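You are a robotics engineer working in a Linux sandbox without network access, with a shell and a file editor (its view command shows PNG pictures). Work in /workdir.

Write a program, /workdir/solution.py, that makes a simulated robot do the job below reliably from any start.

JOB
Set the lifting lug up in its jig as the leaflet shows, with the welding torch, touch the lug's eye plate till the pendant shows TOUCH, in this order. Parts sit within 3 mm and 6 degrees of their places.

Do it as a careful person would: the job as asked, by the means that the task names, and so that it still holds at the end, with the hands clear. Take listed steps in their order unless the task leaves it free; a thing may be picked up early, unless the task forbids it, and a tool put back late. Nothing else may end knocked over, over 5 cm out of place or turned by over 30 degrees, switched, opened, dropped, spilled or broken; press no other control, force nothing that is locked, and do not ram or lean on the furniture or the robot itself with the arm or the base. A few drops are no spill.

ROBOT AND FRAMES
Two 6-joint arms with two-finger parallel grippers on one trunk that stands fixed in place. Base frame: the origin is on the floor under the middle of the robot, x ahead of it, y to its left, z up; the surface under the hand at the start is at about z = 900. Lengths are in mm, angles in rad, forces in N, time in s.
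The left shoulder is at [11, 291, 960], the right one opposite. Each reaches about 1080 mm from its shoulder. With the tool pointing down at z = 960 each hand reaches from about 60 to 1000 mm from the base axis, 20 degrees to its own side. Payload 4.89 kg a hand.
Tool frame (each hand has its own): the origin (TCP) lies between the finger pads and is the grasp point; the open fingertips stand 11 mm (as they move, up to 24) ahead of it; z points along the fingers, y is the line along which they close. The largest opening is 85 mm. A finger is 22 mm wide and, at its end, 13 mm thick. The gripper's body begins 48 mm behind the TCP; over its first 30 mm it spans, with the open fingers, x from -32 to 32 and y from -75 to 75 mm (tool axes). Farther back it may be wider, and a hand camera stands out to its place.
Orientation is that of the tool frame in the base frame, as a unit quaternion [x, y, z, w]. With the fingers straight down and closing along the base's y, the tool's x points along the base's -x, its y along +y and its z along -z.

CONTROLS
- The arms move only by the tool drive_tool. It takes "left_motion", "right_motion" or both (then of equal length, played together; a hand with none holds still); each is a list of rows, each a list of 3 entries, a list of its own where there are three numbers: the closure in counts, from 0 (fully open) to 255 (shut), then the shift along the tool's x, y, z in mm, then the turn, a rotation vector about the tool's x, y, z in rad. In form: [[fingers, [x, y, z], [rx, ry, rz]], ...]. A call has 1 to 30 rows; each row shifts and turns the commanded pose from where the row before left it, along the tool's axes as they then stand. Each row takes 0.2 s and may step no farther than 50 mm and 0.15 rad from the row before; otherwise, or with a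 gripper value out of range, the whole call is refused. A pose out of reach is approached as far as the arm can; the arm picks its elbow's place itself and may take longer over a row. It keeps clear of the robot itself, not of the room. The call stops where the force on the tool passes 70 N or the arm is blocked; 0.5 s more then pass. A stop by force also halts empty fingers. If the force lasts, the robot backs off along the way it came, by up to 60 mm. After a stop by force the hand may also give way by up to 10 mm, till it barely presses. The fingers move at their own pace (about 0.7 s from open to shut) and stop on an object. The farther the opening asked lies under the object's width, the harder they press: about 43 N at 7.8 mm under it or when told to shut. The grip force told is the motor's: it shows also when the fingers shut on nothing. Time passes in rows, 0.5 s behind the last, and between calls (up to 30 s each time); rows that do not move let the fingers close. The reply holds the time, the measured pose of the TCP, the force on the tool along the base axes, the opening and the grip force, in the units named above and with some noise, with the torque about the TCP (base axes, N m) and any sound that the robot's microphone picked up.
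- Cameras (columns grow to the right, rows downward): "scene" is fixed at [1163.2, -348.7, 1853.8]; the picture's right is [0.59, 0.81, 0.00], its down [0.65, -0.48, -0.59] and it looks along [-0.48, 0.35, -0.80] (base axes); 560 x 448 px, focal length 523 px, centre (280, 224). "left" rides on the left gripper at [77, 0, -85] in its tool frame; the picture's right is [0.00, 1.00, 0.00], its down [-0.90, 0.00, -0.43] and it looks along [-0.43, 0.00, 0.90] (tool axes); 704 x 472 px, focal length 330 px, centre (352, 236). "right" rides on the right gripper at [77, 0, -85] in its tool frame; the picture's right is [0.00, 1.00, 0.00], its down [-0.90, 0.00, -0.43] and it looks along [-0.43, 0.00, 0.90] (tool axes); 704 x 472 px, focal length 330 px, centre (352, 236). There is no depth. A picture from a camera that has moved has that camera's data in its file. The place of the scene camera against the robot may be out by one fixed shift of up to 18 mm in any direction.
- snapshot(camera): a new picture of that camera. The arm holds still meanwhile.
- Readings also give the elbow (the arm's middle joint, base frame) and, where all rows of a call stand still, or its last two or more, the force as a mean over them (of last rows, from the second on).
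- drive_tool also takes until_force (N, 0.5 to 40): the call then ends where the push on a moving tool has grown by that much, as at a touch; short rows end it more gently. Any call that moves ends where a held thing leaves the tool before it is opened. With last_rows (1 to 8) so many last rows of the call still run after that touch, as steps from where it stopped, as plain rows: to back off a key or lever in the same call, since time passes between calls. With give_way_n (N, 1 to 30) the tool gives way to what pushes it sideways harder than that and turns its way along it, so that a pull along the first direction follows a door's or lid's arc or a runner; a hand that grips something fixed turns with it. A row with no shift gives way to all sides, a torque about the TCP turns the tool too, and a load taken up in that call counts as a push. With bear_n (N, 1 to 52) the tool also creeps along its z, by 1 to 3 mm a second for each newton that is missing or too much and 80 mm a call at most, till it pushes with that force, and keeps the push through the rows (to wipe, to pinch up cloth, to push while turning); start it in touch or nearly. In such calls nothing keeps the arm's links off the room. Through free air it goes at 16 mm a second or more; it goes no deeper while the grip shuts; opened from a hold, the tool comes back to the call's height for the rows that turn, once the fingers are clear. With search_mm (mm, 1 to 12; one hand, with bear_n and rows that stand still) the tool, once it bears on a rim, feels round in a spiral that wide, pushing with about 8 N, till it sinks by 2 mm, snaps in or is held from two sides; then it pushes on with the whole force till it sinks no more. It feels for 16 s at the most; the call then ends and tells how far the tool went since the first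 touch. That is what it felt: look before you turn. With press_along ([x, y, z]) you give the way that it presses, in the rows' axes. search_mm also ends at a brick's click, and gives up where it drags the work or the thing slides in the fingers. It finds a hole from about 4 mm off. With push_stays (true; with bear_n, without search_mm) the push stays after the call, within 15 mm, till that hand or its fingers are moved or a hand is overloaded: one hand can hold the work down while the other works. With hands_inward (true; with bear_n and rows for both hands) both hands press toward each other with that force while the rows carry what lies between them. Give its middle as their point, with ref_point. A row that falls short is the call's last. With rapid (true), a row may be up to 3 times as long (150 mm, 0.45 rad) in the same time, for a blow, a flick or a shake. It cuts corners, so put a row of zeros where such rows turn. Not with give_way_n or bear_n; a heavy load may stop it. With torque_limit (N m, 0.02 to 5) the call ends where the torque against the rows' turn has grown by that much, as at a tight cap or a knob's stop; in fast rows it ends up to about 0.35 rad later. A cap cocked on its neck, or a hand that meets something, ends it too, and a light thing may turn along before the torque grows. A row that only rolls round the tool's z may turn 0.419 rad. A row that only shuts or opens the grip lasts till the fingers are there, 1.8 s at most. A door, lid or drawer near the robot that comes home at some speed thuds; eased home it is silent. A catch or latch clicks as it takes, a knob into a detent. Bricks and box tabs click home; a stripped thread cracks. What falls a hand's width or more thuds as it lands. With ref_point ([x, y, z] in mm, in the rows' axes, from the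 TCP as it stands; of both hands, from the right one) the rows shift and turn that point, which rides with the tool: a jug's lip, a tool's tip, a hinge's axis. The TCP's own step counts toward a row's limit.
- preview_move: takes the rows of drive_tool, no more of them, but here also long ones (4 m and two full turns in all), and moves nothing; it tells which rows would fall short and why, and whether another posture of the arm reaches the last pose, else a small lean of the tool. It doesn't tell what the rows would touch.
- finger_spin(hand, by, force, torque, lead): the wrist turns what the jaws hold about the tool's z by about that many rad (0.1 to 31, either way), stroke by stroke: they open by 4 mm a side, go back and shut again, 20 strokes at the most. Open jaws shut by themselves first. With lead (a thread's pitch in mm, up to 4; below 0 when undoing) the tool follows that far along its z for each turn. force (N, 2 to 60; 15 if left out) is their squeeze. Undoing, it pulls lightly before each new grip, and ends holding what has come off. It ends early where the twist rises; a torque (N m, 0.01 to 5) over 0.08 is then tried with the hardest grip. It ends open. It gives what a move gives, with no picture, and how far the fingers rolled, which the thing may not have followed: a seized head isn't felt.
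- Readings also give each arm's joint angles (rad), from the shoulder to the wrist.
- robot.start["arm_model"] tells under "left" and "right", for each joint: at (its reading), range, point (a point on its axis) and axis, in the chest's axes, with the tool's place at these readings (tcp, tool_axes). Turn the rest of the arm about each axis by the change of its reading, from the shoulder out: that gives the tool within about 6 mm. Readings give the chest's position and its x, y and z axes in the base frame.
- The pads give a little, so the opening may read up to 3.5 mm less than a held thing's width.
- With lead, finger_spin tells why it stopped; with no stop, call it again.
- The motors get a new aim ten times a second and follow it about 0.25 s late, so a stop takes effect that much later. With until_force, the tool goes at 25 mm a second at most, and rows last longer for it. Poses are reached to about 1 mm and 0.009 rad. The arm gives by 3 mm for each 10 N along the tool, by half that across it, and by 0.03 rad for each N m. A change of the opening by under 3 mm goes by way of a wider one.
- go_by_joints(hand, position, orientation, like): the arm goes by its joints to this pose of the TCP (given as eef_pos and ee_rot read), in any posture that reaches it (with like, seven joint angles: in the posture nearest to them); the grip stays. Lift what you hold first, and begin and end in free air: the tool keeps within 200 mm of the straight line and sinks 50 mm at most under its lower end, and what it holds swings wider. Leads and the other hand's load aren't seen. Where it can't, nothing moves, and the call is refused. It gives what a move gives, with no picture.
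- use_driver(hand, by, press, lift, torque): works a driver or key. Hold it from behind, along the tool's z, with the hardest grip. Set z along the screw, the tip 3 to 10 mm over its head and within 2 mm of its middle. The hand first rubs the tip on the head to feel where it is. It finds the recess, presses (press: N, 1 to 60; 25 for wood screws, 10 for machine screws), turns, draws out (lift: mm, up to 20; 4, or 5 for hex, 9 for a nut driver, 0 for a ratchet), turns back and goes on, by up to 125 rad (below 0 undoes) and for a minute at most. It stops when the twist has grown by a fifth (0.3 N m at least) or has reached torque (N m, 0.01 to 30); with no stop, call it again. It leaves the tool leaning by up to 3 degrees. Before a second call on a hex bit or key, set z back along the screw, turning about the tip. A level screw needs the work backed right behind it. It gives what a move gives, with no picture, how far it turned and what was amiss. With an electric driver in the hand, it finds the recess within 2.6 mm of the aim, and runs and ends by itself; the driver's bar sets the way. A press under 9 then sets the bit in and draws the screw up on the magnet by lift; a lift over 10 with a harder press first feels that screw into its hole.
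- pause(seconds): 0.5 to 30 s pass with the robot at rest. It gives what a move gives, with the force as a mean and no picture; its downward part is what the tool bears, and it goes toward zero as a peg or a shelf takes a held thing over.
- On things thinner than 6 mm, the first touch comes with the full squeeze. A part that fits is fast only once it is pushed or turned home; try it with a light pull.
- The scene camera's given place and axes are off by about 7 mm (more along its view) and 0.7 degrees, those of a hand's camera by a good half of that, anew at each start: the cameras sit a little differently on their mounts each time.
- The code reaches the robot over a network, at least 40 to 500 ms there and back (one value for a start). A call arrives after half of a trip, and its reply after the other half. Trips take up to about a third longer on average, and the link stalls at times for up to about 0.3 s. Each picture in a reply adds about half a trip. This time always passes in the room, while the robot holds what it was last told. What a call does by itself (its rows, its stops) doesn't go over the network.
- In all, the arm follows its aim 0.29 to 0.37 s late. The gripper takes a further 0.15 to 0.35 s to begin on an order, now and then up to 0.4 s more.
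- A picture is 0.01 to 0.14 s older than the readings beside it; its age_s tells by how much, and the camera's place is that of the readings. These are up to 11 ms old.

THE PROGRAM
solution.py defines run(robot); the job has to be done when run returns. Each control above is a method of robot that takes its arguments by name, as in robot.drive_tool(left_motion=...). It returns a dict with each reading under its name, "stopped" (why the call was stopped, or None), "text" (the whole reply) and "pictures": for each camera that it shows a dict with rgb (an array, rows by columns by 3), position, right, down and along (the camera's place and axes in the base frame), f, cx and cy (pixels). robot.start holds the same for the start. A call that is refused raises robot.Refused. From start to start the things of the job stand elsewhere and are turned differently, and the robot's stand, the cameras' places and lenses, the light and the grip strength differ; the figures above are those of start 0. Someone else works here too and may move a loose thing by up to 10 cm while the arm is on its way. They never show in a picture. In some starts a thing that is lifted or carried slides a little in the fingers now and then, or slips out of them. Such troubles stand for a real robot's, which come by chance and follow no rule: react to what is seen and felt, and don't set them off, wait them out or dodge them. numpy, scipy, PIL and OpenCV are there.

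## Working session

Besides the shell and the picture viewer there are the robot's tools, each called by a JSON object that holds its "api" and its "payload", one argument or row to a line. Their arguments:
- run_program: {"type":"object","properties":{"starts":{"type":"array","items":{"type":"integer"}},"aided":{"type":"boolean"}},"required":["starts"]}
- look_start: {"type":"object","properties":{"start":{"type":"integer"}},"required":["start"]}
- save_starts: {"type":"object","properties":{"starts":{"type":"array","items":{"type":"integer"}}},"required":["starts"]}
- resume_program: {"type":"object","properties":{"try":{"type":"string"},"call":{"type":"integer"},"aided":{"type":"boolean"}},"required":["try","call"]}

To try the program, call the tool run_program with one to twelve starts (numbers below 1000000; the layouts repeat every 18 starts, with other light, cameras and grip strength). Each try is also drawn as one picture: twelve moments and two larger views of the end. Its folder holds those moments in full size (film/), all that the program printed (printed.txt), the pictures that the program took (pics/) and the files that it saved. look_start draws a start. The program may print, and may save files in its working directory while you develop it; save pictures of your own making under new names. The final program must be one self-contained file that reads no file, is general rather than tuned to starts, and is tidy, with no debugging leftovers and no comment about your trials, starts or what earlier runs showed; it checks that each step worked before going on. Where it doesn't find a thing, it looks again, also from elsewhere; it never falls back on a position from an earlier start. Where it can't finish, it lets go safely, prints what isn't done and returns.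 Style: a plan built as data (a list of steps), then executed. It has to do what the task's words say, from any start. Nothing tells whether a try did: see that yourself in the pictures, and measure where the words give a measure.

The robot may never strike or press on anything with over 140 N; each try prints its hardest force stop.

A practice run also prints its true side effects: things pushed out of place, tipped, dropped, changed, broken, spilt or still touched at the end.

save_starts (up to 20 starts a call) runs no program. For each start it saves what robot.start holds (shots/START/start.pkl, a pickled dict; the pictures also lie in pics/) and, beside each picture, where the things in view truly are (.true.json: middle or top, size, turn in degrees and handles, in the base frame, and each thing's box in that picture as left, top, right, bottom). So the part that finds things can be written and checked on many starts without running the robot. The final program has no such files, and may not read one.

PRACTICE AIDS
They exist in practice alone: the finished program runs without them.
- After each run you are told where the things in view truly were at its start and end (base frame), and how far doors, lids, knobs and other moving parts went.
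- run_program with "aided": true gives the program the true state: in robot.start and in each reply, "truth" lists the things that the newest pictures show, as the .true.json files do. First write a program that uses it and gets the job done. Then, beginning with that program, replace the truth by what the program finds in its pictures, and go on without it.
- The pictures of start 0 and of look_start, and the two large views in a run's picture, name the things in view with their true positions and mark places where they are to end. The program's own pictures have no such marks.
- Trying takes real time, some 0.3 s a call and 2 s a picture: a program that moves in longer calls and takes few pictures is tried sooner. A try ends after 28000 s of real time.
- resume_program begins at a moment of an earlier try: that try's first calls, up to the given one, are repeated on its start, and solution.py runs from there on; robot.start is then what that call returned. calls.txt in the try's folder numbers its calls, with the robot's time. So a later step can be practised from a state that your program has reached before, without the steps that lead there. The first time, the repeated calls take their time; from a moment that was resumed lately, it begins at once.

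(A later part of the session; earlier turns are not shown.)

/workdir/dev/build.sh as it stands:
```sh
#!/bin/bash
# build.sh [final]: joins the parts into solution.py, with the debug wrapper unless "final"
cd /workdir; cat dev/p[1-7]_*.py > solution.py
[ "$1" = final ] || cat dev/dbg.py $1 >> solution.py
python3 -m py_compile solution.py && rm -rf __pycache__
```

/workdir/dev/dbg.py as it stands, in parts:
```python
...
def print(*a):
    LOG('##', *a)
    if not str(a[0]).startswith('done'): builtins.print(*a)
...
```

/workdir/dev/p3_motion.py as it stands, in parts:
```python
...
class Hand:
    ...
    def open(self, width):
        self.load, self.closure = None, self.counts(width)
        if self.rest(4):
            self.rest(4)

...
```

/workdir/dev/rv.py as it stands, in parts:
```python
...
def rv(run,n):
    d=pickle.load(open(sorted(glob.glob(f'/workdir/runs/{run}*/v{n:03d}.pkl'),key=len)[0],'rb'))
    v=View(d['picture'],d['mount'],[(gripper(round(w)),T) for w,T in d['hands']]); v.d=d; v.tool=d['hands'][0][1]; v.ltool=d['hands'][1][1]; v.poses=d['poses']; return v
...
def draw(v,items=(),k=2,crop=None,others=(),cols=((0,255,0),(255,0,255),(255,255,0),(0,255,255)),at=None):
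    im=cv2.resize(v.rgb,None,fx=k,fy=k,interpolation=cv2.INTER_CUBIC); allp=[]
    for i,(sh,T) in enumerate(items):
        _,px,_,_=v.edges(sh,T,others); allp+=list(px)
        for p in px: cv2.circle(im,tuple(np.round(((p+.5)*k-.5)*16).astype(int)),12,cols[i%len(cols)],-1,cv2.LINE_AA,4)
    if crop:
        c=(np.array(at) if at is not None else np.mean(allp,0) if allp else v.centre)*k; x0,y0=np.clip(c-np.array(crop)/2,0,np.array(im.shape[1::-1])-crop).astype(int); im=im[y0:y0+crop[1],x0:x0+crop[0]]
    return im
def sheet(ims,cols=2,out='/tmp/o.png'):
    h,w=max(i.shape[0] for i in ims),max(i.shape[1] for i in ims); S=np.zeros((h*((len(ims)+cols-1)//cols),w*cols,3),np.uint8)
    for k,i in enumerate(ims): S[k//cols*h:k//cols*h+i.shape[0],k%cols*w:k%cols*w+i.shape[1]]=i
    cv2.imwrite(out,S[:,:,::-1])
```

```bash
cd /workdir; cat dev/p5_steps.py
```

```text
# ---------------------------------------------------------------- steps: setting up the lug

HOVER = 85
FINGERTIPS = box((-11, 11), (-1, 1), (1,))
PARKED = pointing((330, 560, 1350), 0)
# Gaps between the pin's head and the eye plate: with its tip clear of the plate, and held by the post.
PIN_CLEAR, PIN_HELD = 83, 21


def survey(cell):
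    """Calibrates the right camera and finds what stands on the bench."""
    for hand in (cell.left, cell.right):
        hand.go(shifted(hand.pose, UP * max(0, 1330 - hand.pose[2, 3])))
    cell.left.go(PARKED)
    views = []
    for outlook in OUTLOOKS:
        views.append(cell.overview(*outlook))
        if len(views) < 3:
            continue
        cell.grid = calibrate(cell.right.sightings)
        for view, (name, kind) in itertools.product(views if len(views) == 3 else views[-1:], KINDS.items()):
            if name not in cell.poses:
                found = find(kind, [view, *(v for v in views if v is not view)], cell.level)
                cell.poses.update({name: T for T, score in found[:1] if score > kind.good})
        missing = [name for name in KINDS if name not in cell.poses and name != "steel angle"]
        if not missing:
            break
    if set(missing) - {"pad"}:
        raise Failed("not found: " + ", ".join(missing))
    cell.lost_at = cell.poses["board"][:3, 3]
    for name, nth in (("eye plate", 0), ("inner gusset", 0), ("outer gusset", 1), ("pin", 0)):
        cell.poses[name] = cell.poses["board"] @ PARTS[name].rests[nth]
    cell.check_lug()


def room_to_take(cell, name, g, lies):
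    """The room for a grasp on a part that lies so; less where such a grasp has failed before."""
    T, room = lies @ g.pose, 3
    if slant(T) > STEEPEST or put(T, FINGERTIPS * [1, g.width / 2, finger_reach(g.width)])[:, 2].min() < cell.level - 1:
        return -99
    way = [(T, g.width), *((back(T, d), g.opening) for d in (0, 30, 60)), (shifted(T, 30 * UP), g.width)]
    for P, width in way:
        if room > -1:
            room = min(room, cell.room(P, width, name))
    return room - 0.6 * sum(np.hypot(*apart(T, P)) < 12 for P in cell.missed)


def choose_grasp(cell, name):
    """The grasp that leaves the most room both where the part lies and where it goes, or None."""
    part, best = PARTS[name], (-4, None)
    for g in sorted(part.grasps, key=lambda g: g.cost):
        if 2 - g.cost <= best[0]:
            break
        room = min(2, room_to_take(cell, name, g, cell.poses[name]))
        if room > -1 and room - g.cost > best[0]:
            merit = min(room, choose_seat(cell, name, g.pose, g.width)[0]) - g.cost
            best = max(best, (merit, g), key=lambda b: b[0])
    return best[1]


def choose_seat(cell, name, tool, width):
    """The way round in which a part goes in best with the tool so placed on it, and the room for that."""
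    seats = [cell.lug @ seat for seat in PARTS[name].seats]
    return max(((min(cell.room(shifted(S @ tool, UP * d), width + 8, name) for d in (0, 25)), S) for S in seats),
               key=lambda s: s[0])


def choose_slot(cell, name, tool, width):
    """The free slot of the board that takes the part deepest with the tool so placed on it, and how far
    the part then stands proud; or None."""
    for proud, rest in itertools.product(np.arange(0, PARTS[name].slot - 3, 2), cell.free_rests(name)):
        T = shifted(rest @ tool, UP * proud)
        way = (T, shifted(T, 25 * UP), shifted(T, 50 * UP), back(T, 40))
        if all(cell.room(P, width + 8, name) > 0 for P in way):
            return rest, proud
    return None


def choose_pinch(cell, name, lies, for_slot):
    """The best way to pinch a part that lies so, if asked such that it can go into a slot; or None."""
    best = (-9, None)
    for g in pinches(name):
        merit = -g.cost - slant(lies @ g.pose) / 60
        if merit + 1.5 <= best[0] or for_slot and slant(g.pose) > STEEPEST:
            continue
        room = min(1.5, room_to_take(cell, name, g, lies))
        if room > 0 and merit + room > best[0]:
            slot = choose_slot(cell, name, g.pose, g.width) if for_slot else (None, 0)
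            if slot:
                best = max(best, (merit + room - slot[1] / 8, g), key=lambda b: b[0])
    return best[1]


def choose_spot(cell, name, tool, width):
    """The part's pose just over a free spot of the bench, from which it comes to lie flat and handy."""
    part, board = PARTS[name], cell.poses["board"][:3, 3]
    spots = board + prism(list(itertools.product(range(60, 241, 20), range(-100, 201, 20))), 2, 0)
    free = np.min([shape.distance(put(inv(T), spots + 5 * UP)) for shape, T in cell.things(name)[:-1]], axis=0)
    spot, options = spots[free.argmax()], []
    for flat in (shifted(attitude, spot) for attitude in part.flat):
        T = righted(flat @ tool, 40) @ inv(tool)
        T = shifted(T, UP * (cell.level + 1 - put(T, part.shape.skin)[:, 2].min()))
        for rise in (0, 3, 6, 12):
            if apart(T, flat)[1] < 65 and cell.room(shifted(T @ tool, rise * UP), width + 20, name) > 0:
                options.append((apart(T, flat)[1] + 3 * rise + apart(T @ tool, cell.right.pose)[1] / 50, T, flat))
                break
    for _, T, flat in sorted(options, key=lambda o: o[0]):
        if not part.slot or choose_pinch(cell, name, flat, True):
            return T
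    raise Failed(f"there is no place to lay the {name} down")


def pick(cell, name, g):
    """Shuts on a thing that has been located, unless it was moved meanwhile."""
    hand, T = cell.right, cell.poses[name] @ g.pose
    centred = pointing(g.pose[:3, 3] * [1, 0, 1], heading(-g.pose[:3, 0])) if g.opening == PAD_OPENING else g.pose
    cell.missed.append(T)
    hand.closure = hand.counts(g.opening)
    hand.travel(back(T, 60))
    if not cell.still_there(name, [hand.look()]):
        raise Failed(f"the {name} is no longer where it was")
    hand.settle(back(T, 32), 1.2)
    if hand.move(back(T, 3), step=5, until_force=5):
        hand.go(back(hand.pose, 60))
        raise Failed(f"something is in the way at the {name}")
    hand.settle(T)
    error = untwist(inv(hand.pose) @ T) * IN_FINGERS
    hand.grip(Load(SHAPES[name], twist(error) @ inv(centred), g.width, name))
    cell.missed.clear()
    del cell.poses[name]


def lift(hand):
    hand.go(shifted(hand.pose, 20 * UP), step=5)
    hand.go(shifted(hand.pose, 40 * UP), step=20)


def bring(cell, place):
    """Carries the held part to the tool pose that place() gives, and measures how it sits in the fingers."""
    hand, shape = cell.right, cell.right.load.shape
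    slack = {PAD: (3, 2, 3, 5, 6, 1), PIN: (3, 0.5, 3, 0, 5, 0.5)}.get(shape, (3, 0.5, 3, 0.5, 3, 0.5))
    for _ in range(3):
        hand.travel(place())
        view = hand.look()
        T, score = fit(shape, hand.held, [view], slack, reaches=FAR)
        if shape in (PAD, PIN) and score > 0.6:
            hand.note_hold(T)
        if cell.still_there("jig", [view], [(shape, hand.held)]):
            return
        cell.check_lug()
    raise Failed("the jig does not stay where it is")


def insert(cell, seat, part):
    """Lowers the held part into its seat; tells whether it went home."""
    hand, depth = cell.right, part.depth
    above = lambda height, aside=0: hand.holding(seat @ pose(aside, 0, height))
    height = lambda: hand.held[2, 3] - seat[2, 3]
    hand.settle(above(HOVER, part.berth), 2.0)
    if hand.move(above(depth + 17, part.berth), step=5, until_force=4):
        return False
    for aside in (0, -1.2, 1.2, -2.2):
        hand.settle(above(depth + 16, aside), 0.9)
        if not hand.move(above(depth + 3, aside), step=3, until_force=4):
            break
    else:
        return False
    hand.settle(above(depth + 3), 0.7)
    down = -UP @ hand.pose[:3, :3]
    hand.drive([np.r_[down, 0, 0, 0]] * int(depth + 6), until_force=4)
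    for radius in (0, 3, 6):
        if radius and height() > depth - 4:
            hand.rest(bear_n=8, search_mm=radius, press_along=down.tolist())
        if 1.5 < height() < depth - 2:
            hand.press(-UP, 8)
    return height() < 5


def release(cell, name, opening):
    hand = cell.right
    cell.poses[name] = hand.held
    hand.open(opening)
    hand.go(back(hand.pose, 40), step=8)
    hand.go(shifted(hand.pose, UP * 40))
    hand.closure = 0


def measure_pinch(hand):
    """Finds how a plate that is held by its edges has swung in the fingers."""
    view, shape = hand.look(), hand.load.shape
    guesses = hunt(shape, hand.held, [view], hand.pose @ pose(z=20), (1.5, 0.5, 1.5, 1, 12, 1))
    T, score = best_fit(shape, [hand.held, *guesses], [view], (1, 0.7, 1, 1.5, 1, 1), reaches=NEAR)
    if score > 0.55:
        hand.note_hold(T)


def stand_in_slot(cell, name):
    """Lowers the held part into a slot of the board, feeling across it for the gap; tells whether it went in."""
    hand, depth = cell.right, PARTS[name].slot
    slot = choose_slot(cell, name, inv(hand.load.pose), hand.width)
    if slot:
        hand.travel(hand.holding(slot[0] @ pose(z=50)))
    if slot and hand.width > 15:
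        measure_pinch(hand)
        slot = choose_slot(cell, name, inv(hand.load.pose), hand.width)
    if not slot:
        return False
    rest, proud = slot
    above = lambda height, aside=0: hand.holding(rest @ pose(0, aside, height))
    hand.travel(above(50))
    hand.move(above(depth + 8), step=4, until_force=3)
    for aside in (0, 1, -1, 2, -2, 3, -3):
        hand.settle(above(depth + 5, aside), 0.6)
        if not hand.move(above(proud - 0.5, aside), step=1, until_force=3) or (hand.held - rest)[2, 3] < depth - 3:
            return True
    hand.go(above(50), step=10)
    return False


def set_down(cell, name):
    """Stands the held part in a slot of the board, or else lays it on a free spot of the bench."""
    hand = cell.right
    if stand_in_slot(cell, name):
        release(cell, name, hand.width + 8)
        return
    T = hand.holding(choose_spot(cell, name, inv(hand.load.pose), hand.width))
    hand.travel(shifted(T, 50 * UP))
    hand.move(T, step=3, until_force=3)
    release(cell, name, hand.width + 20)


def ready(cell, name, choose):
    """Finds a part and gives the grasp that choose() picks for it, or None if it already sits in its place.
    A part that lies awkwardly, or did not go in as it was held, is set down anew first."""
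    hand, part = cell.right, PARTS[name]
    if cell.left.load:
        put_torch_back(cell)
    for _ in range(6):
        if hand.load:
            set_down(cell, hand.load.name)
        cell.locate_part(name)
        if np.less(cell.off_seat(name), SEATED).all():
            cell.seated.append(name)
            return None
        cell.reached &= {"survey"}
        if chosen := choose():
            return chosen
        lies = cell.poses[name]
        g = part.slot and choose_pinch(cell, name, lies, True) or choose_pinch(cell, name, lies, False)
        if not g:
            break
        pick(cell, name, g)
        lift(hand)
    raise Failed(f"the {name} lies so that it cannot be taken")


def set_part(cell, name):
    """Takes a part and stands it in its seat."""
    hand, part = cell.right, PARTS[name]
    if not (g := ready(cell, name, lambda: choose_grasp(cell, name))):
        return
    pick(cell, name, g)
    lift(hand)
    seat = lambda: choose_seat(cell, name, inv(hand.load.pose), hand.width)[1]
    bring(cell, lambda: hand.holding(seat() @ pose(part.berth, 0, HOVER)))
    if not insert(cell, seat(), part):
        hand.go(shifted(hand.pose, UP * 60), step=10)
        raise Failed(f"the {name} did not go in")
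    release(cell, name, hand.width + 10)
    cell.check_lug(name)


def pin_at(cell, gap, roll=0):
    """The pin's pose with its head this far from the eye plate."""
    return cell.lug @ PARTS["pin"].seats[0] @ pose(-gap, roll=roll)


def pin_gap(cell, T):
    return -(inv(pin_at(cell, 0)) @ T)[0, 3]


def pin_stroke(cell, tool, start):
    """The smallest gap to which the pin can be pushed from this one, with the tool so placed on it."""
    gaps = np.linspace(start, 0, int(start / 2) + 2)
    return min(itertools.takewhile(lambda gap: cell.room(pin_at(cell, gap) @ tool, 36, "pin") > 0.5, gaps),
               default=np.inf)


def choose_pin_grasp(cell, start):
    """The simplest grasp and roll that bring the pin home, or else so far that the post holds it; or None."""
    begun, options = start < PIN_CLEAR, []
    for g, roll in sorted(itertools.product(PIN_GRASPS, PIN_ROLLS), key=lambda o: o[0].cost + abs(o[1]) / 40):
        tool = pose(roll=roll) @ g.pose
        lies = pin_at(cell, start, roll) if begun else cell.poses["pin"]
        if cell.right.reaches(shifted(pin_at(cell, start) @ tool, HOVER * UP)) and room_to_take(cell, "pin", g, lies) > 0:
            end = pin_stroke(cell, tool, start)
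            if end == 0:
                return g, roll, lies
            if end < min(PIN_HELD, start - 1):
                options.append((g, roll, lies))
    return options[0] if options else None


def pin_approach(cell):
    """The tool pose from which the held pin comes most freely before the eye plate."""
    hand = cell.right
    start = hand.holding(pin_at(cell, PIN_CLEAR))
    spots = [hand.holding(pin_at(cell, PIN_CLEAR) @ pose(*by)) for by in ((0, 0, 45), (0, 60, 25), (0, -60, 25))]
    furniture = [(SHAPES[name], cell.poses[name]) for name in FURNITURE if name in cell.poses]
    room = lambda T: min(hand.gap(P, furniture, enough=20) for P in (T, between(T, start, 0.5), shifted(T, 50 * UP)))
    return max(filter(hand.reaches, spots), key=room, default=spots[0])


def push_pin(cell, end):
    """Pushes the held pin along the bore up to this gap, giving way to what it meets."""
    hand, along = cell.right, pin_at(cell, 0)[:3, 0]
    ahead = lambda: pin_gap(cell, hand.held) - end
    for _ in range(5):
        if ahead() > 5 and hand.move(shifted(hand.pose, along * ahead()), step=3, until_force=4) and ahead() > 5:
            hand.press(along, 5, 6)
    for _ in range(3):
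        if 0.3 < ahead() < 5:
            hand.move(shifted(hand.pose, along * ahead()), step=1, until_force=4)


def set_pin(cell):
    """Pushes the pin home, with a new grip on the way where the hand has too little room beside the jig."""
    hand, begun = cell.right, lambda: np.less(cell.off_seat("pin"), (35, 5)).all()
    start = lambda: pin_gap(cell, cell.poses["pin"]) if begun() else PIN_CLEAR
    if not (chosen := ready(cell, "pin", lambda: choose_pin_grasp(cell, start()))):
        return
    loose = not begun()
    g, roll, cell.poses["pin"] = chosen
    pick(cell, "pin", g)
    hand.note_hold(hand.held @ pose(roll=-roll))
    if loose:
        lift(hand)
        bring(cell, lambda: pin_approach(cell))
        hand.go(hand.holding(pin_at(cell, PIN_CLEAR)), step=8)
        hand.settle(hand.holding(pin_at(cell, PIN_CLEAR - 1)), 0.5)
    push_pin(cell, min(pin_stroke(cell, inv(hand.load.pose), pin_gap(cell, hand.held) - 2), PIN_HELD))
    if pin_gap(cell, hand.held) > PIN_HELD + 2:
        hand.go(shifted(hand.pose, pin_at(cell, PIN_CLEAR)[:3, 3] - hand.held[:3, 3]), step=4)
        hand.go(pin_approach(cell), step=10)
        raise Failed("the pin did not go in")
    release(cell, "pin", 38)
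    cell.check_lug("pin")
```

```bash
cd /workdir; cat dev/p6_torch.py dev/p7_plan.py dev/dbg.py dev/x_slip.py
```

```text
# ---------------------------------------------------------------- steps: the torch

# The handle lies beyond both arms' reach in places, so the right hand lifts the torch by its neck and gives
# the handle to the left. The lift follows the pull of the cable: it is given in the frame of the torch where
# it lies, as places of the neck's bend with a roll, and the tail keeps pointing at CABLE.
BEND = np.array([-163.0, 9.5, 0.0])
CABLE = np.array([195.0, -55.0, -27.0])
LIFT = [((-194, 56, 43), 0), ((-224, 120, 113), 0), ((-250, 206, 173), 5), ((-256, 329, 193), 10)]
NECK_GRASP = Grasp(back(pointing(BEND, -35, 30), finger_reach(17) - 11), 17.5, 40, 0)
HANDLE_GRASPS = [Grasp(back(pointing((20, 0, 0), 0, lean), 5), 36, 85, 0) for lean in (-15, -10, -5, 0, 10, 20)]
GENTLY = dict(step=12, turn=3)


def lifted(home):
    """The torch's poses on its way from where it lies to where it is handed over."""
    way = []
    for point, roll in LIFT:
        tail = unit(CABLE - point)
        way.append(home @ pose(*point, heading(tail), -np.degrees(np.arcsin(tail[2])), -roll) @ pose(*-BEND))
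    return way


def measure_torch(hand, views):
    """Finds how the torch sits in this hand."""
    guesses = hunt(TORCH, hand.held, views, hand.pose @ pose(z=10), (4, 1.5, 4, 7, 8, 3))
    T, score = best_fit(TORCH, [hand.held, *guesses], views, (15, 15, 15, 10, 6, 6), hand.cell.things())
    if score < 0.5:
        raise Failed("the torch was not seen in the hand")
    hand.note_hold(T)


def wait_for_torch(cell, way):
    """Brings the left hand to a place over the hand-over that is out of the right arm's way."""
    left, handle = cell.left, way[-1][:3, 3]
    spots = [pointing(handle + (x, y, z), heading(way[-1][:3, 0]), lean)
             for z, y, x, lean in itertools.product((230, 190), (70, 110, 150), (50, 0, -50), (0, 15, 30))]
    for W in spots:
        if (left.reaches(W) and left.leeway(W) > 20 and left.route(W)
                and min(left.gap_to_other(W, T @ NECK_GRASP.pose) for T in way) > 30):
            left.closure = 0
            left.travel(W)
            left.look()
            calibrate(left.sightings, cell.grid)
            return
    raise Failed("there is no place for the left hand to wait")


def take_torch(cell):
    """Lifts the torch by its neck and passes its handle to the left hand."""
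    right, left = cell.right, cell.left
    if not right.load:
        left.travel(PARKED)
        cell.locate("pendant")
        cell.locate("torch")
        if cell.torch_home is None:
            cell.torch_home = cell.poses["torch"]
        way = lifted(cell.torch_home)
        wait_for_torch(cell, way)
        pick(cell, "torch", NECK_GRASP)
        right.go(*(T @ NECK_GRASP.pose for T in way), **GENTLY)
    views = [left.look(), right.look()]
    measure_torch(right, views)
    for g in HANDLE_GRASPS:
        over = lambda: back(right.held @ g.pose, 50)
        if left.reaches(right.held @ g.pose) and left.reaches(over()):
            break
    else:
        raise Failed("the left hand does not reach the handle")
    left.go(over(), step=25)
    measure_torch(right, [*views, left.look()])
    if left.move(right.held @ g.pose, step=5, turn=2, until_force=6):
        left.go(over())
        raise Failed("something is in the way at the handle")
    cell.handover = right.held
    left.grip(Load(TORCH, inv(left.pose) @ right.held, g.width, "torch"))
    right.open(60)
    right.go(back(right.pose, 70), step=20)
    measure_torch(left, [right.look(), left.look()])


def choose_touch(cell, poses):
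    """The torch's pose with the wire on the eye plate, close to one of these poses; and the plate's normal there."""
    left, eye, best = cell.left, cell.poses["eye plate"], (-0.4, None, None)
    lug = [(SHAPES[name], cell.poses[name]) for name in ("jig", *PARTS) if name in cell.poses]
    spokes = prism(circle(1.0, n=9, end=180), 1, 0)
    spots = [(22 * s, s) for s in spokes] + [(18 * s + 3 * n, n) for s in spokes for n in prism([(0, 0)], 1, -1, 1)]
    for P, (point, normal) in itertools.product(poses, spots):
        T = shifted(P, put(eye, point + 48 * UP) - put(P, WIRE_TIP))
        normal, tool = eye[:3, :3] @ normal, left.holding(T)
        if (T[:3, :3] @ (WIRE_TIP - BEND)) @ normal < 0 and left.reaches(shifted(tool, 15 * (normal + UP))):
            cost = apart(poses[0], T)[1] / 100 + apart(P, shifted(T, 15 * normal))[0] / 300
            room = clearance([(TORCH, shifted(T, by)) for by in (0, 15 * normal, 15 * normal + 20 * UP)], lug, 5) / 5
            if room - cost > best[0]:
                room = min(room, left.gap(tool, cell.things(), enough=22) / 22)
                best = max(best, (room - cost if room > 0 else -1, T, normal), key=lambda b: b[0])
    if best[1] is None:
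        raise Failed("there is no room to bring the torch to the eye plate")
    return best[1:]


def shows_touch(cell, view):
    """Looks for the word on the pendant's display, seen straight on at four pixels to a mm."""
    x, y = np.meshgrid(np.arange(-42, 42, 0.25), np.arange(20, -20, -0.25))
    display = sample(view.soft[..., 1], view.project(put(cell.poses["pendant"], np.dstack([x, y, 67 + 0 * x]))))
    word = cv2.putText(np.zeros((90, 320), np.uint8), "TOUCH", (10, 70), cv2.FONT_HERSHEY_SIMPLEX, 2.4, 1, 7)
    left, top, width, height = cv2.boundingRect(word)
    word = cv2.resize(-np.float32(word[top:top + height, left:left + width]), (193, 38), interpolation=cv2.INTER_AREA)
    word = cv2.GaussianBlur(word, (0, 0), 2)
    return max(cv2.matchTemplate(display, w, cv2.TM_CCOEFF_NORMED).max() for w in (word, word[::-1, ::-1])) > 0.62


def stand_aside(cell):
    cell.right.closure = 0
    cell.right.travel(watching(cell.lug[:3, 3] - [0, 230, 0], 400, 60, 15))


def hover_torch(cell, T):
    """Brings the torch to this pose and measures where it really is, since the cable turns it in the fingers."""
    left = cell.left
    stand_aside(cell)
    tool = left.holding(T)
    left.go(placed(tool, np.r_[tool[:2, 3], max(tool[2, 3], left.pose[2, 3])]), tool, **GENTLY)
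    views = cell.inspect(NOZZLE, left.held, distance=200)
    measure_torch(left, views)
    if not cell.still_there("jig", views, [(TORCH, left.held)]):
        left.go(left.holding(left.held @ pose(pitch=8)), **GENTLY)
        cell.check_lug()
        raise Failed("the jig is no longer where it was")


def aim_torch(cell):
    """Brings the wire before the eye plate; gives the point to touch and the plate's normal there."""
    top = put(cell.poses["eye plate"], 85 * UP)
    level = [pose(*top, heading(cell.handover[:3, 0]) + yaw, roll=-roll) @ pose(*-WIRE_TIP)
             for yaw, roll in itertools.product((-3, -11, 5), (20, 12, 28, 36))]
    T, normal = choose_touch(cell, level)
    hover_torch(cell, shifted(T, 15 * normal) @ pose(pitch=8))
    for _ in range(2):
        hover_torch(cell, shifted(T, 15 * normal))
        T, normal = choose_touch(cell, [cell.left.held])
        if apart(cell.left.held, shifted(T, 15 * normal))[0] < 12:
            break
    return put(T, WIRE_TIP), normal


def touch_eye_plate(cell):
    """Sets the wire on the eye plate till the pendant shows TOUCH."""
    right, left = cell.right, cell.left
    point, normal = aim_torch(cell)
    cell.inspect(DISPLAY, cell.poses["pendant"], ["pendant"], 200, 1)
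    over = lambda height: shifted(left.pose, point + height * normal - put(left.held, WIRE_TIP))
    left.go(over(15), step=4)
    left.settle(over(7))
    for depth in (1, 2.5, 4, 6):
        left.move(over(-depth), step=1, until_force=3)
        left.rest(5)
        if touched := shows_touch(cell, right.look()):
            left.rest(10)
            break
    left.go(over(15), step=4)
    left.go(left.holding(left.held @ pose(pitch=8)), **GENTLY)
    if not touched:
        raise Failed("the pendant did not show TOUCH")


def hand_torch_back(cell):
    right, left = cell.right, cell.left
    stand_aside(cell)
    left.go(left.holding(cell.handover), **GENTLY)
    right.closure = right.counts(60)
    measure_torch(left, [*cell.inspect(NOZZLE, left.held, distance=220), left.look()])
    T = left.held @ NECK_GRASP.pose
    right.travel(back(T, 70))
    right.settle(back(T, 35), 1.2)
    if right.move(T, step=4, until_force=5):
        right.go(back(T, 70))
        raise Failed("something is in the way at the neck")
    right.grip(Load(TORCH, inv(right.pose) @ left.held, NECK_GRASP.width, "torch"))
    left.open(85)
    left.go(back(left.pose, 55), step=15)


def lay_torch(cell, way):
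    """The right hand takes the torch this way and lays it down where it lay."""
    right, home = cell.right, cell.torch_home
    right.go(*(T @ NECK_GRASP.pose for T in [*way, shifted(home, 15 * UP)]), **GENTLY)
    right.move(home @ NECK_GRASP.pose, step=2, until_force=8)
    right.open(NECK_GRASP.opening)
    right.go(back(right.pose, 60), step=15)
    right.closure = 0
    cell.poses["torch"] = home


def put_torch_back(cell):
    """Gives the neck back to the right hand, which lays the torch down; sets it right if it lies askew."""
    way = lifted(cell.torch_home)
    if cell.left.load:
        hand_torch_back(cell)
        wait_for_torch(cell, way)
    if cell.right.load:
        lay_torch(cell, way[::-1])
    cell.left.travel(PARKED)
    for _ in range(3):
        cell.locate("torch")
        if np.less(apart(cell.poses["torch"], cell.torch_home), (30, 20)).all():
            return
        pick(cell, "torch", NECK_GRASP)
        lay_torch(cell, [shifted(cell.right.held, 30 * UP)])
    raise Failed("the torch does not lie where it lay")


def finish(cell):
    cell.check_lug()
    cell.right.travel(pointing((400, -250, 1250), 0))


def give_up(cell):
    """Puts down whatever is still held, and takes the hands clear."""
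    with suppress(Exception):
        if load := cell.left.load or cell.right.load:
            put_torch_back(cell) if load.name == "torch" else set_down(cell, load.name)
    for hand in (cell.right, cell.left):
        with suppress(Exception):
            if hand.load:
                hand.move(shifted(hand.pose, UP * (cell.level - hand.pose[2, 3])), step=3, until_force=8)
                hand.open(hand.width + 20)
                hand.go(back(hand.pose, 40), step=8)
        with suppress(Exception):
            hand.go(shifted(hand.pose, UP * max(0, 1150 - hand.pose[2, 3])), step=20)


# ---------------------------------------------------------------- the plan

# A step is done once its goal is reached: for a part, as long as it is seen to sit in its place.
Step = namedtuple("Step", "goal what action arguments")
PLAN = [
    Step("survey", "find the things on the bench", survey, ()),
    Step("pad", "set the pad on the dowels", set_part, ("pad",)),
    Step("eye plate", "stand the eye plate in the long slot", set_part, ("eye plate",)),
    Step("inner gusset", "stand a gusset between the eye plate and the post", set_part, ("inner gusset",)),
    Step("outer gusset", "stand a gusset on the other side", set_part, ("outer gusset",)),
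    Step("pin", "push the pin through the eye plate and the post", set_pin, ()),
    Step("torch", "take the torch", take_torch, ()),
    Step("touch", "touch the eye plate till the pendant shows TOUCH", touch_eye_plate, ()),
    Step("torch back", "put the torch back", put_torch_back, ()),
    Step("clear", "look the lug over and take the hands clear", finish, ()),
]
TRIES = 6


def run(robot):
    cell, tries = Cell(robot), Counter()
    while left_to_do := [step for step in PLAN if step.goal not in cell.achieved]:
        step = left_to_do[0]
        tries[step.goal] += 1
        if tries[step.goal] > TRIES:
            give_up(cell)
            print("not done:", "; ".join(step.what for step in left_to_do))
            return
        try:
            step.action(cell, *step.arguments)
            cell.reached |= {step.goal} - set(PARTS)
        except (Failed, robot.Refused) as trouble:
            print(f"trouble ({step.what}): {trouble}")
    print("done")


# ======== debug wrapper (dev only)
import pickle, time, builtins, traceback
np.set_printoptions(precision=1, suppress=True, linewidth=200)
_log = open('log.txt', 'w'); _C = {}
def LOG(*a):
    builtins.print(*a, file=_log, flush=True)
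def print(*a):
    LOG('##', *a)
    if not str(a[0]).startswith('done'): builtins.print(*a)
_N = {id(v): k for k, v in globals().copy().items() if isinstance(v, Shape)}
def _d(T): v = untwist(T); return np.r_[v[:3], np.degrees(v[3:])]
def _w(T): return f"{T[:3,3]} y{heading(T[:3,0]):.1f} t{np.degrees(np.arccos(np.clip(abs(T[2,2]),0,1))):.1f}"
_fit, _find, _look, _call = fit, find, Hand.look, Cell.call
_quiet = [0]
def fit(shape, T, views, *a, **k):
    R, s = _fit(shape, T, views, *a, **k)
    if not _quiet[0]: _C['s'] = s
    if not _quiet[0]: LOG(f"  fit {_N.get(id(shape))} v{[v.n for v in views]} {s:.2f} d{_d(inv(T)@R)} -> {_w(R)}")
    return R, s
def find(kind, views, *a, **k):
    _quiet[0] += 1; t = time.time(); r = _find(kind, views, *a, **k); _quiet[0] -= 1
    LOG(f"  find {_N.get(id(kind.shape))} v{[v.n for v in views]} {[round(float(s),2) for _,s in r]} {_w(r[0][0]) if r else ''} {time.time()-t:.1f}s"); return r
def _lookw(self):
    v = _look(self); c = self.cell; v.n = _C['pic'] = _C.get('pic', 0) + 1; r = _C['reply']
    tr = r.get('truth') or []
    pickle.dump(dict(picture=r['pictures'][self.side], side=self.side, mount=self.mount.copy(), truth=tr, hands=[(h.width, h.pose) for h in (c.right, c.left)],
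                     poses=dict(c.poses), load=[h.load and (_N[id(h.load.shape)], h.load.pose) for h in (c.right, c.left)], level=c.level), open(f'v{v.n:03d}.pkl', 'wb'))
    for t in tr:
        if t['name'] in ('lug jig', 'slotted pad', 'eye plate', 'locating pin', 'parts board', 'welding torch', 'torch nozzle', 'leaflet', 'control pendant'):
            s = (t['centre'], t['yaw'], t['tilt'])
            if _C.get(t['name'], s) != s: LOG('   TRUE', t['name'], *s)
            _C[t['name']] = s
    g = sorted((t['centre'], t['yaw'], t['tilt']) for t in tr if t['name'] == 'gusset')
    new = [x for x in g if x not in _C.setdefault('g', [])]; _C['g'] += new
    if new: LOG('   TRUE gusset', new)
    LOG(f" look {v.n} {self.side} call {_C['n']}"); return v
Hand.look = _lookw
def _callw(self, control, **a):
    r = _call(self, control, **a); _C['n'] = _C.get('n', 0) + 1; _C['reply'] = r
    if control != 'snapshot':
        h = self.left if 'left_motion' in a else self.right
        o = {k: v for k, v in a.items() if 'motion' not in k and k != 'press_along'}
        if o or r['stopped'] or r.get('sound'):
            LOG(f" c{_C['n']} t{r.get('time')} {h.side[0]} {_w(h.pose)} F{h.force} w{h.width} {o} {(r['stopped'] or '')[:110]} {r.get('sound') or ''}")
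    return r
Cell.call = _callw
def _wrap(owner, name, show):
    f = getattr(owner, name) if owner else globals()[name]
    def g(*a, **k):
        t = time.time(); r = f(*a, **k); s = show(r, *a)
        if s: LOG(f"  {name}: {s}" + (f" ({time.time()-t:.0f}s)" if time.time() - t > 8 else ''))
        return r
    setattr(owner, name, g) if owner else globals().__setitem__(name, g)
_wrap(Hand, 'settle', lambda r, h, T, *a: f"{_d(inv(T)@h.pose)}" if apart(T, h.pose)[0] > 1.0 else '')
_wrap(Hand, 'shut', lambda r, h: f"w{h.width} F{h.force}")
_wrap(None, 'choose_grasp', lambda r, c, n, *a: f"{n} {_d(r.pose@pose(pitch=180))} cost {r.cost:.2f}" if r else 'NONE')
_wrap(None, 'choose_pinch', lambda r, c, n, l, s: f"{n} slot {s} " + (f"w{r.width}/{r.opening} slant {slant(l@r.pose):.0f} {_d(r.pose)} cost {r.cost:.2f}" if r else 'NONE'))
_wrap(None, 'choose_spot', lambda r, *a: _w(r))
_wrap(None, 'stand_in_slot', lambda r, c, *a: f"{r} {_w(c.right.held)}")
_wrap(Cell, 'examine', lambda r, c, n, *a: f"{r} {_w(c.poses[n]) if r else ''}")
def _hush(name, show):
    f = globals()[name]
    def g(*a, **k):
        _quiet[0] += 1; t = time.time()
        try: r = f(*a, **k)
        finally: _quiet[0] -= 1
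        if not _quiet[0]: LOG(f"  {name}: {show(r, *a)} ({time.time()-t:.0f}s)")
        return r
    globals()[name] = g
_hush('rummage', lambda r, s, a, v, *_: f"v{[x.n for x in v]} " + ' '.join(f"{q:.2f}{put(T,s.middle).round()}" for T, q in r[:4]))
_hush('refine', lambda r, s, T, v, *_: f"v{[x.n for x in v]} {r[1]:.2f} d{_d(inv(T)@r[0])} mid {put(r[0],s.middle)}")
_wrap(None, 'choose_pin_grasp', lambda r, c, n, *a: f"{n:.1f} {_d(r[0].pose@pose(pitch=180))} roll {r[1]}" if r else 'NONE')
_wrap(None, 'push_pin', lambda r, c, e: f"{r} end {e:.1f} gap {pin_gap(c, c.right.held):.1f}")
_wrap(None, 'choose_touch', lambda r, c, *a: f"{Rotation.from_matrix(r[0][:3,:3]).as_euler('ZYX',True)} tip {put(r[0],WIRE_TIP)} n {r[1]*100}")
_wrap(None, 'measure_torch', lambda r, h, *a: f"{h.side} tip {put(h.held,WIRE_TIP)} hold {_d(h.load.pose@pose(pitch=180))} F{h.force} M{np.array(h.reading('moment'))*10}")
_wrap(None, 'calibrate', lambda r, s, *a: f"{len(s)} mount {_d(twist(s[0][0].mount))} level {r[2,3]:.1f}")
_best = best_fit
def best_fit(shape, guesses, views, *a, **k):
    _quiet[0] += 1; R, s = _best(shape, guesses, views, *a, **k); _quiet[0] -= 1
    if not _quiet[0] and R is not None and (shape is TORCH or s > _C.get('s', 0) or len(guesses) not in (2, 4, 7)): LOG(f"  best {_N.get(id(shape))} v{[v.n for v in views]} {s:.2f} d{_d(inv(guesses[0])@R)} -> {_w(R)}")
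    return R, s
_Cinit = Cell.__init__
def _init(self, robot):
    _Cinit(self, robot)
    if 'RESUME' in globals():
        s = pickle.loads(RESUME); _C['n'] = s.pop('n')
        for h, (m, cl, ld) in zip((self.right, self.left), s.pop('hands')):
            h.mount[:] = m; h.closure = cl; h.load = ld and Load(globals()[ld[0]], *ld[1:])
        self.right.sightings = [None] * 12; self.__dict__.update(s)
Cell.__init__ = _init
def _step(st):
    def f(c, *a):
        LOG(f"## {st.goal} call {_C.get('n')} t{c.readings['time']} cpu{time.process_time():.0f}")
        pickle.dump(dict(poses=c.poses, seated=c.seated, reached=c.reached, grid=c.grid, torch_home=c.torch_home, lost_at=c.lost_at, handover=c.handover, n=_C.get('n'),
            hands=[(h.mount, h.closure, h.load and (_N[id(h.load.shape)], *h.load[1:])) for h in (c.right, c.left)]), open(f"state{_C.get('n', 0):03d}.pkl", 'wb'))
        st.action(c, *a)
    return st._replace(action=f)
PLAN[:] = map(_step, PLAN)
_wrap(None, 'insert', lambda r, c, s, *a: f"{r} {_d(inv(s)@c.right.pose@c.right.load.pose)}")
_run = run
def run(robot):
    t = time.time()
    try: _run(robot)
    except Exception: LOG(traceback.format_exc()); builtins.print(traceback.format_exc()[-600:])
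    builtins.print('calls', _C.get('n'), 'pics', _C.get('pic'), 'real', round(time.time() - t), 'cpu', round(time.process_time()))
# dev hook: opens the fingers once, somewhere on the carry of one part (starts 1000..1999)
import os, re
_m = re.search(r'start(\d+)', os.getcwd()); _start = int(_m.group(1)) if _m else -1
_rng = np.random.default_rng(_start + 5)
_todo = {0: ['eye plate', 'inner gusset'], 1: ['inner gusset', 'pin'], 2: ['eye plate', 'outer gusset'], 3: ['pad', 'outer gusset']}[_start % 4] if 1000 <= _start < 2000 else []
_bring = bring
def bring(cell, place):
    hand = cell.right
    if hand.load.name in _todo:
        _todo.remove(hand.load.name)
        poses = [hand.pose]
        for P in hand.route(place()): poses += hand.line(poses[-1], P, 30, 7.5)[1:]
        steps = [untwist(inv(a) @ b) for a, b in zip(poses, poses[1:])]
        k = max(1, int(_rng.uniform(0.05, 1) * len(steps)))
        hand.drive(steps[:k] + [np.zeros(6)])
        LOG('STAGED DROP', hand.load.name, hand.held[:3, 3])
        cell.lost_at = put(hand.held, hand.load.shape.middle); hand.open(hand.width + 12)
        raise Dropped('staged drop')
    _bring(cell, place)
if _todo: PLAN[:] = PLAN[:max(i for i, s in enumerate(PLAN) if s.goal in _todo) + 1]
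```

```bash
cd /workdir; cat dev/rv.py dev/mock.py dev/ed.py dev/resume.sh; grep -v "^  fit\|^ look\|settle" runs/030_start1100/log.txt | cut -c1-220 | tail -70
```

```text
# offline helpers on a run's saved views
import sys,time,pickle,glob,json
exec(''.join(open(f).read() for f in sorted(glob.glob('/workdir/dev/p[1-7]_*.py'))))
np.set_printoptions(precision=2,suppress=True,linewidth=200)
def rv(run,n):
    d=pickle.load(open(sorted(glob.glob(f'/workdir/runs/{run}*/v{n:03d}.pkl'),key=len)[0],'rb'))
    v=View(d['picture'],d['mount'],[(gripper(round(w)),T) for w,T in d['hands']]); v.d=d; v.tool=d['hands'][0][1]; v.ltool=d['hands'][1][1]; v.poses=d['poses']; return v
def dd(T): v=untwist(T); return np.r_[v[:3],np.degrees(v[3:])]
def draw(v,items=(),k=2,crop=None,others=(),cols=((0,255,0),(255,0,255),(255,255,0),(0,255,255)),at=None):
    im=cv2.resize(v.rgb,None,fx=k,fy=k,interpolation=cv2.INTER_CUBIC); allp=[]
    for i,(sh,T) in enumerate(items):
        _,px,_,_=v.edges(sh,T,others); allp+=list(px)
        for p in px: cv2.circle(im,tuple(np.round(((p+.5)*k-.5)*16).astype(int)),12,cols[i%len(cols)],-1,cv2.LINE_AA,4)
    if crop:
        c=(np.array(at) if at is not None else np.mean(allp,0) if allp else v.centre)*k; x0,y0=np.clip(c-np.array(crop)/2,0,np.array(im.shape[1::-1])-crop).astype(int); im=im[y0:y0+crop[1],x0:x0+crop[0]]
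    return im
def sheet(ims,cols=2,out='/tmp/o.png'):
    h,w=max(i.shape[0] for i in ims),max(i.shape[1] for i in ims); S=np.zeros((h*((len(ims)+cols-1)//cols),w*cols,3),np.uint8)
    for k,i in enumerate(ims): S[k//cols*h:k//cols*h+i.shape[0],k%cols*w:k%cols*w+i.shape[1]]=i
    cv2.imwrite(out,S[:,:,::-1])
import sys,time,pickle,glob,json
exec(''.join(open(f).read() for f in sorted(glob.glob('/workdir/dev/p[1-7]_*.py'))))
np.set_printoptions(precision=1,suppress=True,linewidth=200)
OFF={0:(0,0),1:(150,100),2:(150,0),3:(100,100),4:(50,50),5:(150,50),6:(100,150),7:(50,0),8:(100,100),9:(100,100),12:(100,100),17:(100,100),10:(0,0),16:(0,0),11:(50,100),13:(0,150),14:(150,100),15:(0,100)}
def setpose(h,T,w=None):
    r=h.cell.readings; r[h.side+'_eef_pos']=T[:3,3]; r[h.side+'_ee_rot']=Rotation.from_matrix(T[:3,:3]).as_quat()
    if w is not None: r[h.side+'_width']=w
def mock(s):
    class R: start=pickle.load(open(f'/workdir/shots/{s}/start.pkl','rb'))
    c=Cell(R); seen={}
    for f in glob.glob(f'/workdir/shots/{s}/pics/*.true.json'):
        for t in json.load(open(f))['things']: seen[t['name']]=t
    ox,oy=OFF[s]; P=lambda n:pose(*seen[n]['centre'][:2],900,seen[n]['yaw'])
    c.poses={'jig':P('lug jig'),'board':P('parts board') if 'parts board' in seen else pose(435+ox,-250+oy,900,-90),'leaflet':pose(435+ox,355+oy,900,-90),'pendant':pose(621+ox,-375+oy,900,-88),
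      'steel angle':pose(632+ox,145+oy,900,-90),'torch':pose(850+ox,129+oy,917,73)}
    t=seen['slotted pad']; c.poses['pad']=pose(*t['centre'],t['yaw'])
    setpose(c.left,pointing((330,560,1350),0)); setpose(c.right,pointing((450,-150,1250),0))
    return c
def restored(run,call=None,view=None):
    """a cell from a saved state (the last one by default), hands as in a saved view"""
    D=glob.glob(f'/workdir/runs/{run}')[0]; f=sorted(glob.glob(D+'/state*.pkl'))[-1] if call is None else D+f'/state{call:03d}.pkl'
    s=pickle.load(open(f,'rb')); c=mock(0); s.pop('n')
    for h,(m,cl,ld) in zip((c.right,c.left),s.pop('hands')): h.mount[:]=m; h.closure=cl; h.load=ld and Load(globals()[ld[0]],*ld[1:])
    c.__dict__.update(s)
    d=pickle.load(open(sorted(glob.glob(D+'/v*.pkl'))[-1] if view is None else D+f'/v{view:03d}.pkl','rb'))
    for h,(w,T) in zip((c.right,c.left),d['hands']): setpose(h,T,w)
    return c
def sub(p,*pairs):
    p='/workdir/dev/'+p; s=open(p).read()
    for a,b in pairs:
        assert s.count(a)==1,(p,a,s.count(a))
        s=s.replace(a,b)
    open(p,'w').write(s)
def cut(p,start,end,new):
    """replaces from the text start up to (not including) the text end; end None = to the file's end"""
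    p='/workdir/dev/'+p; s=open(p).read(); assert s.count(start)==1,(start,s.count(start))
    i=s.index(start); j=len(s) if end is None else s.index(end,i+len(start))
    open(p,'w').write(s[:i]+new+s[j:])
#!/bin/bash
# resume.sh RUN CALL [extra.py]: builds a debug solution that starts from the state saved at that call
cd /workdir; f=$(ls runs/$1*/state$(printf %03d $2).pkl)
python3 -c "print('RESUME =', repr(open('$f','rb').read()))" > /tmp/res.py; [ -n "$3" ] && cat $3 >> /tmp/res.py
dev/build.sh /tmp/res.py
   TRUE slotted pad [575.0, 15.0, 920.0] -90.0 0
  calibrate: 11 mount [ 3.8 -1.4  3.7 -0.  -0.3 -0. ] level 900.6
## eye plate call 50 t143.9 cpu50
  best EYE v[13, 14] 0.82 d[-0.1  0.3  0.1  0.5  0.1 -0.2] -> [ 633.4 -305.   918.1] y-90.3 t0.6
  choose_grasp: eye plate [-0.  0. 69.  0. -0.  0.] cost 0.00
 c62 t174.0 r [ 632.3 -305.3  989.7] y89.8 t0.3 F[-0.1 -0.5  0.1] w25.0 {'until_force': 5}  
  shut: w6.3 F[-0.4  0.3  0. ]
STAGED DROP eye plate [ 594.3 -101.   999.2]
## trouble (stand the eye plate in the long slot): staged drop
## eye plate call 68 t186.4 cpu54
   TRUE eye plate [601.0, -109.0, 929.0] 91.0 116
  best EYE v[16, 17] 0.25 d[-6.  -0.1 -0.   0.9 -0.1 -0.1] -> [ 633.1 -299.1  917.9] y-90.2 t0.9
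  rummage: v[18, 19, 20] 0.45[ 558. -193.  947.] 0.43[ 550. -193.  947.] 0.34[ 550. -149.  949.] 0.29[573. -37. 956.] (78s)
  refine: v[21, 22, 23] 0.31 d[-2.9 -5.5 -3.6 -6.3  1.1  0.8] mid [ 555.6 -195.8  944. ] (5s)
  rummage: v[21, 22, 23] 0.17[ 555. -171.  917.] 0.16[ 540. -186.  909.] 0.16[ 551. -187.  912.] 0.14[ 539. -221.  911.] (23s)
  refine: v[21, 22, 23] 0.01 d[ 1.  -7.8  9.3 -2.6 -0.6  3.6] mid [ 543.4 -171.5  915.5] (3s)
  refine: v[21, 22, 23] 0.16 d[-0.8  0.2 -0.1 -0.4  0.9 -2.2] mid [ 539.5 -186.6  909.4] (2s)
  examine: False  (66s)
  rummage: v[24, 25, 26] 0.54[962. -30. 937.] 0.50[933.  40. 944.] 0.49[964. -39. 925.] 0.40[ 963. -113.  925.] (48s)
  refine: v[27] 0.75 d[ -0.5  -3.8   3.   -9.3 -10.1  -4.3] mid [958.3 -26.  940.8] (0s)
  examine: True [979.2 -14.2 921. ] y-73.1 t50.5 (26s)
  choose_grasp: eye plate [-0.  0. 69.  0. -0.  0.] cost 0.00
 c98 t333.8 r [931.6 -42.3 967. ] y107.1 t50.6 F[ 0.3 -0.5  0.3] w24.7 {'until_force': 5}  
  shut: w0.0 F[-0.1  0.1  1. ]
## trouble (stand the eye plate in the long slot): the right hand did not catch hold
## eye plate call 105 t345.0 cpu164
  refine: v[29, 30] 0.38 d[  9.6   5.    1.1   3.8 -24.6   0.8] mid [960.5 -22.3 942.7] (2s)
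  rummage: v[29, 30] 0.40[975. -19. 932.] 0.36[945. -23. 961.] 0.34[938.  -0. 948.] 0.34[967.  -4. 928.] (19s)
  refine: v[29, 30] 0.37 d[ 0.7 -0.1  4.7  0.5 -8.7  0. ] mid [977.2 -23.7 930. ] (1s)
  refine: v[29, 30] 0.29 d[-0.8  0.  -9.2  0.   5.1  0.4] mid [947.9 -19.6 952.8] (1s)
  examine: False  (36s)
  rummage: v[31, 32] 0.38[940. -10. 964.] 0.36[1035. -142.  909.] 0.34[935.  79. 952.] 0.33[969. -10. 924.] (55s)
  refine: v[33, 34] 0.30 d[-3.5  3.7 -6.4 11.8 10.1  7.4] mid [940.   -8.  956.3] (2s)
  rummage: v[33, 34] 0.37[941.  -0. 950.] 0.31[942.  16. 928.] 0.30[947.  13. 943.] 0.27[958.  -6. 942.] (18s)
  refine: v[33, 34] 0.36 d[ 0.6  9.1 -0.4  0.5 -5.1 22.1] mid [946.9   0.1 956.2] (1s)
  refine: v[33, 34] 0.22 d[-0.4  6.1 -3.2 -5.8 -5.8 -2. ] mid [950.6  15.5 934. ] (2s)
  examine: False  (52s)
  rummage: v[35] 0.82[984. 235. 944.] 0.67[939.  93. 947.] 0.66[986. 244. 944.] 0.60[930.  90. 947.] (33s)
  rummage: v[36, 37, 38] 0.45[788. 130. 933.] 0.44[787. 134. 934.] 0.35[777.  90. 943.] 0.33[777.  51. 953.] (62s)
  refine: v[39, 40] 0.74 d[-4.  -6.   2.5 -2.5  2.2 -8.6] mid [782.6 128.2 935.5] (2s)
  examine: True [782.6 159.3 932.8] y-86.9 t85.0 (36s)
  choose_grasp: NONE
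  choose_pinch: eye plate slot True NONE (9s)
  choose_pinch: eye plate slot False NONE (18s)
## trouble (stand the eye plate in the long slot): the eye plate lies so that it cannot be taken
## eye plate call 129 t492.9 cpu297
  refine: v[41] 0.81 d[ -2.9   0.9   8.7   0.5 -12.4   1.7] mid [783.  121.1 945.8] (1s)
  examine: True [783.5 150.9 936.5] y-83.6 t72.6 (16s)
  choose_grasp: NONE
  choose_pinch: eye plate slot True NONE (8s)
  choose_pinch: eye plate slot False NONE (17s)
## trouble (stand the eye plate in the long slot): the eye plate lies so that it cannot be taken
## eye plate call 131 t510.6 cpu309
  refine: v[42, 43] 0.75 d[ 3.9  0.2 -0.9  0.1 12.5  0.2] mid [783.5 119.6 935.2] (2s)
  examine: True [783.8 150.6 932.5] y-64.7 t85.1 (17s)
  choose_grasp: NONE
  choose_pinch: eye plate slot True NONE
  choose_pinch: eye plate slot False NONE (10s)
## trouble (stand the eye plate in the long slot): the eye plate lies so that it cannot be taken
## eye plate call 135 t528.0 cpu319
  refine: v[44, 45] 0.46 d[10.3 -0.2 -5.7  0.   0.4 -0.5] mid [783.8 124.3 924.3] (1s)
  rummage: v[44, 45] 0.70[783. 104. 944.] 0.60[783. 119. 948.] 0.58[783. 127. 948.] 0.49[783. 148. 963.] (10s)
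  refine: v[44, 45] 0.70 d[-0.1 -0.  -0.5 -0.   0.   0. ] mid [783.  104.5 944.3] (1s)
  refine: v[44, 45] 0.56 d[-14.6   0.    2.1   0.   18.1   0. ] mid [783.  124.  949.4] (1s)
  examine: True [783.3 135.5 941.6] y-70.1 t85.0 (27s)
  choose_grasp: NONE
  choose_pinch: eye plate slot True NONE
  choose_pinch: eye plate slot False NONE
## trouble (stand the eye plate in the long slot): the eye plate lies so that it cannot be taken
## not done: stand the eye plate in the long slot; stand a gusset between the eye plate and the post
```

```bash
cd /workdir; cat > /tmp/a.py <<'E'
exec(open('dev/rv.py').read())
ims=[]
for n in (16,18,19,20):
    v=rv('030_start1100',n); ims.append(draw(v,[],1.3))
    print([ (t['name'],t['centre'],t['yaw'],t['tilt'],t.get('size')) for t in v.d['truth'] if t['name']=='eye plate'])
sheet(ims)
E
OMP_NUM_THREADS=1 python3 /tmp/a.py
```

```text
[('eye plate', [601.0, -109.0, 929.0], 91.0, 116, [52.0, 6.0, 78.0])]
[('eye plate', [601.0, -109.0, 929.0], 91.0, 116, [52.0, 6.0, 78.0])]
[('eye plate', [601.0, -109.0, 929.0], 91.0, 116, [52.0, 6.0, 78.0])]
[('eye plate', [601.0, -109.0, 929.0], 91.0, 116, [52.0, 6.0, 78.0])]
```

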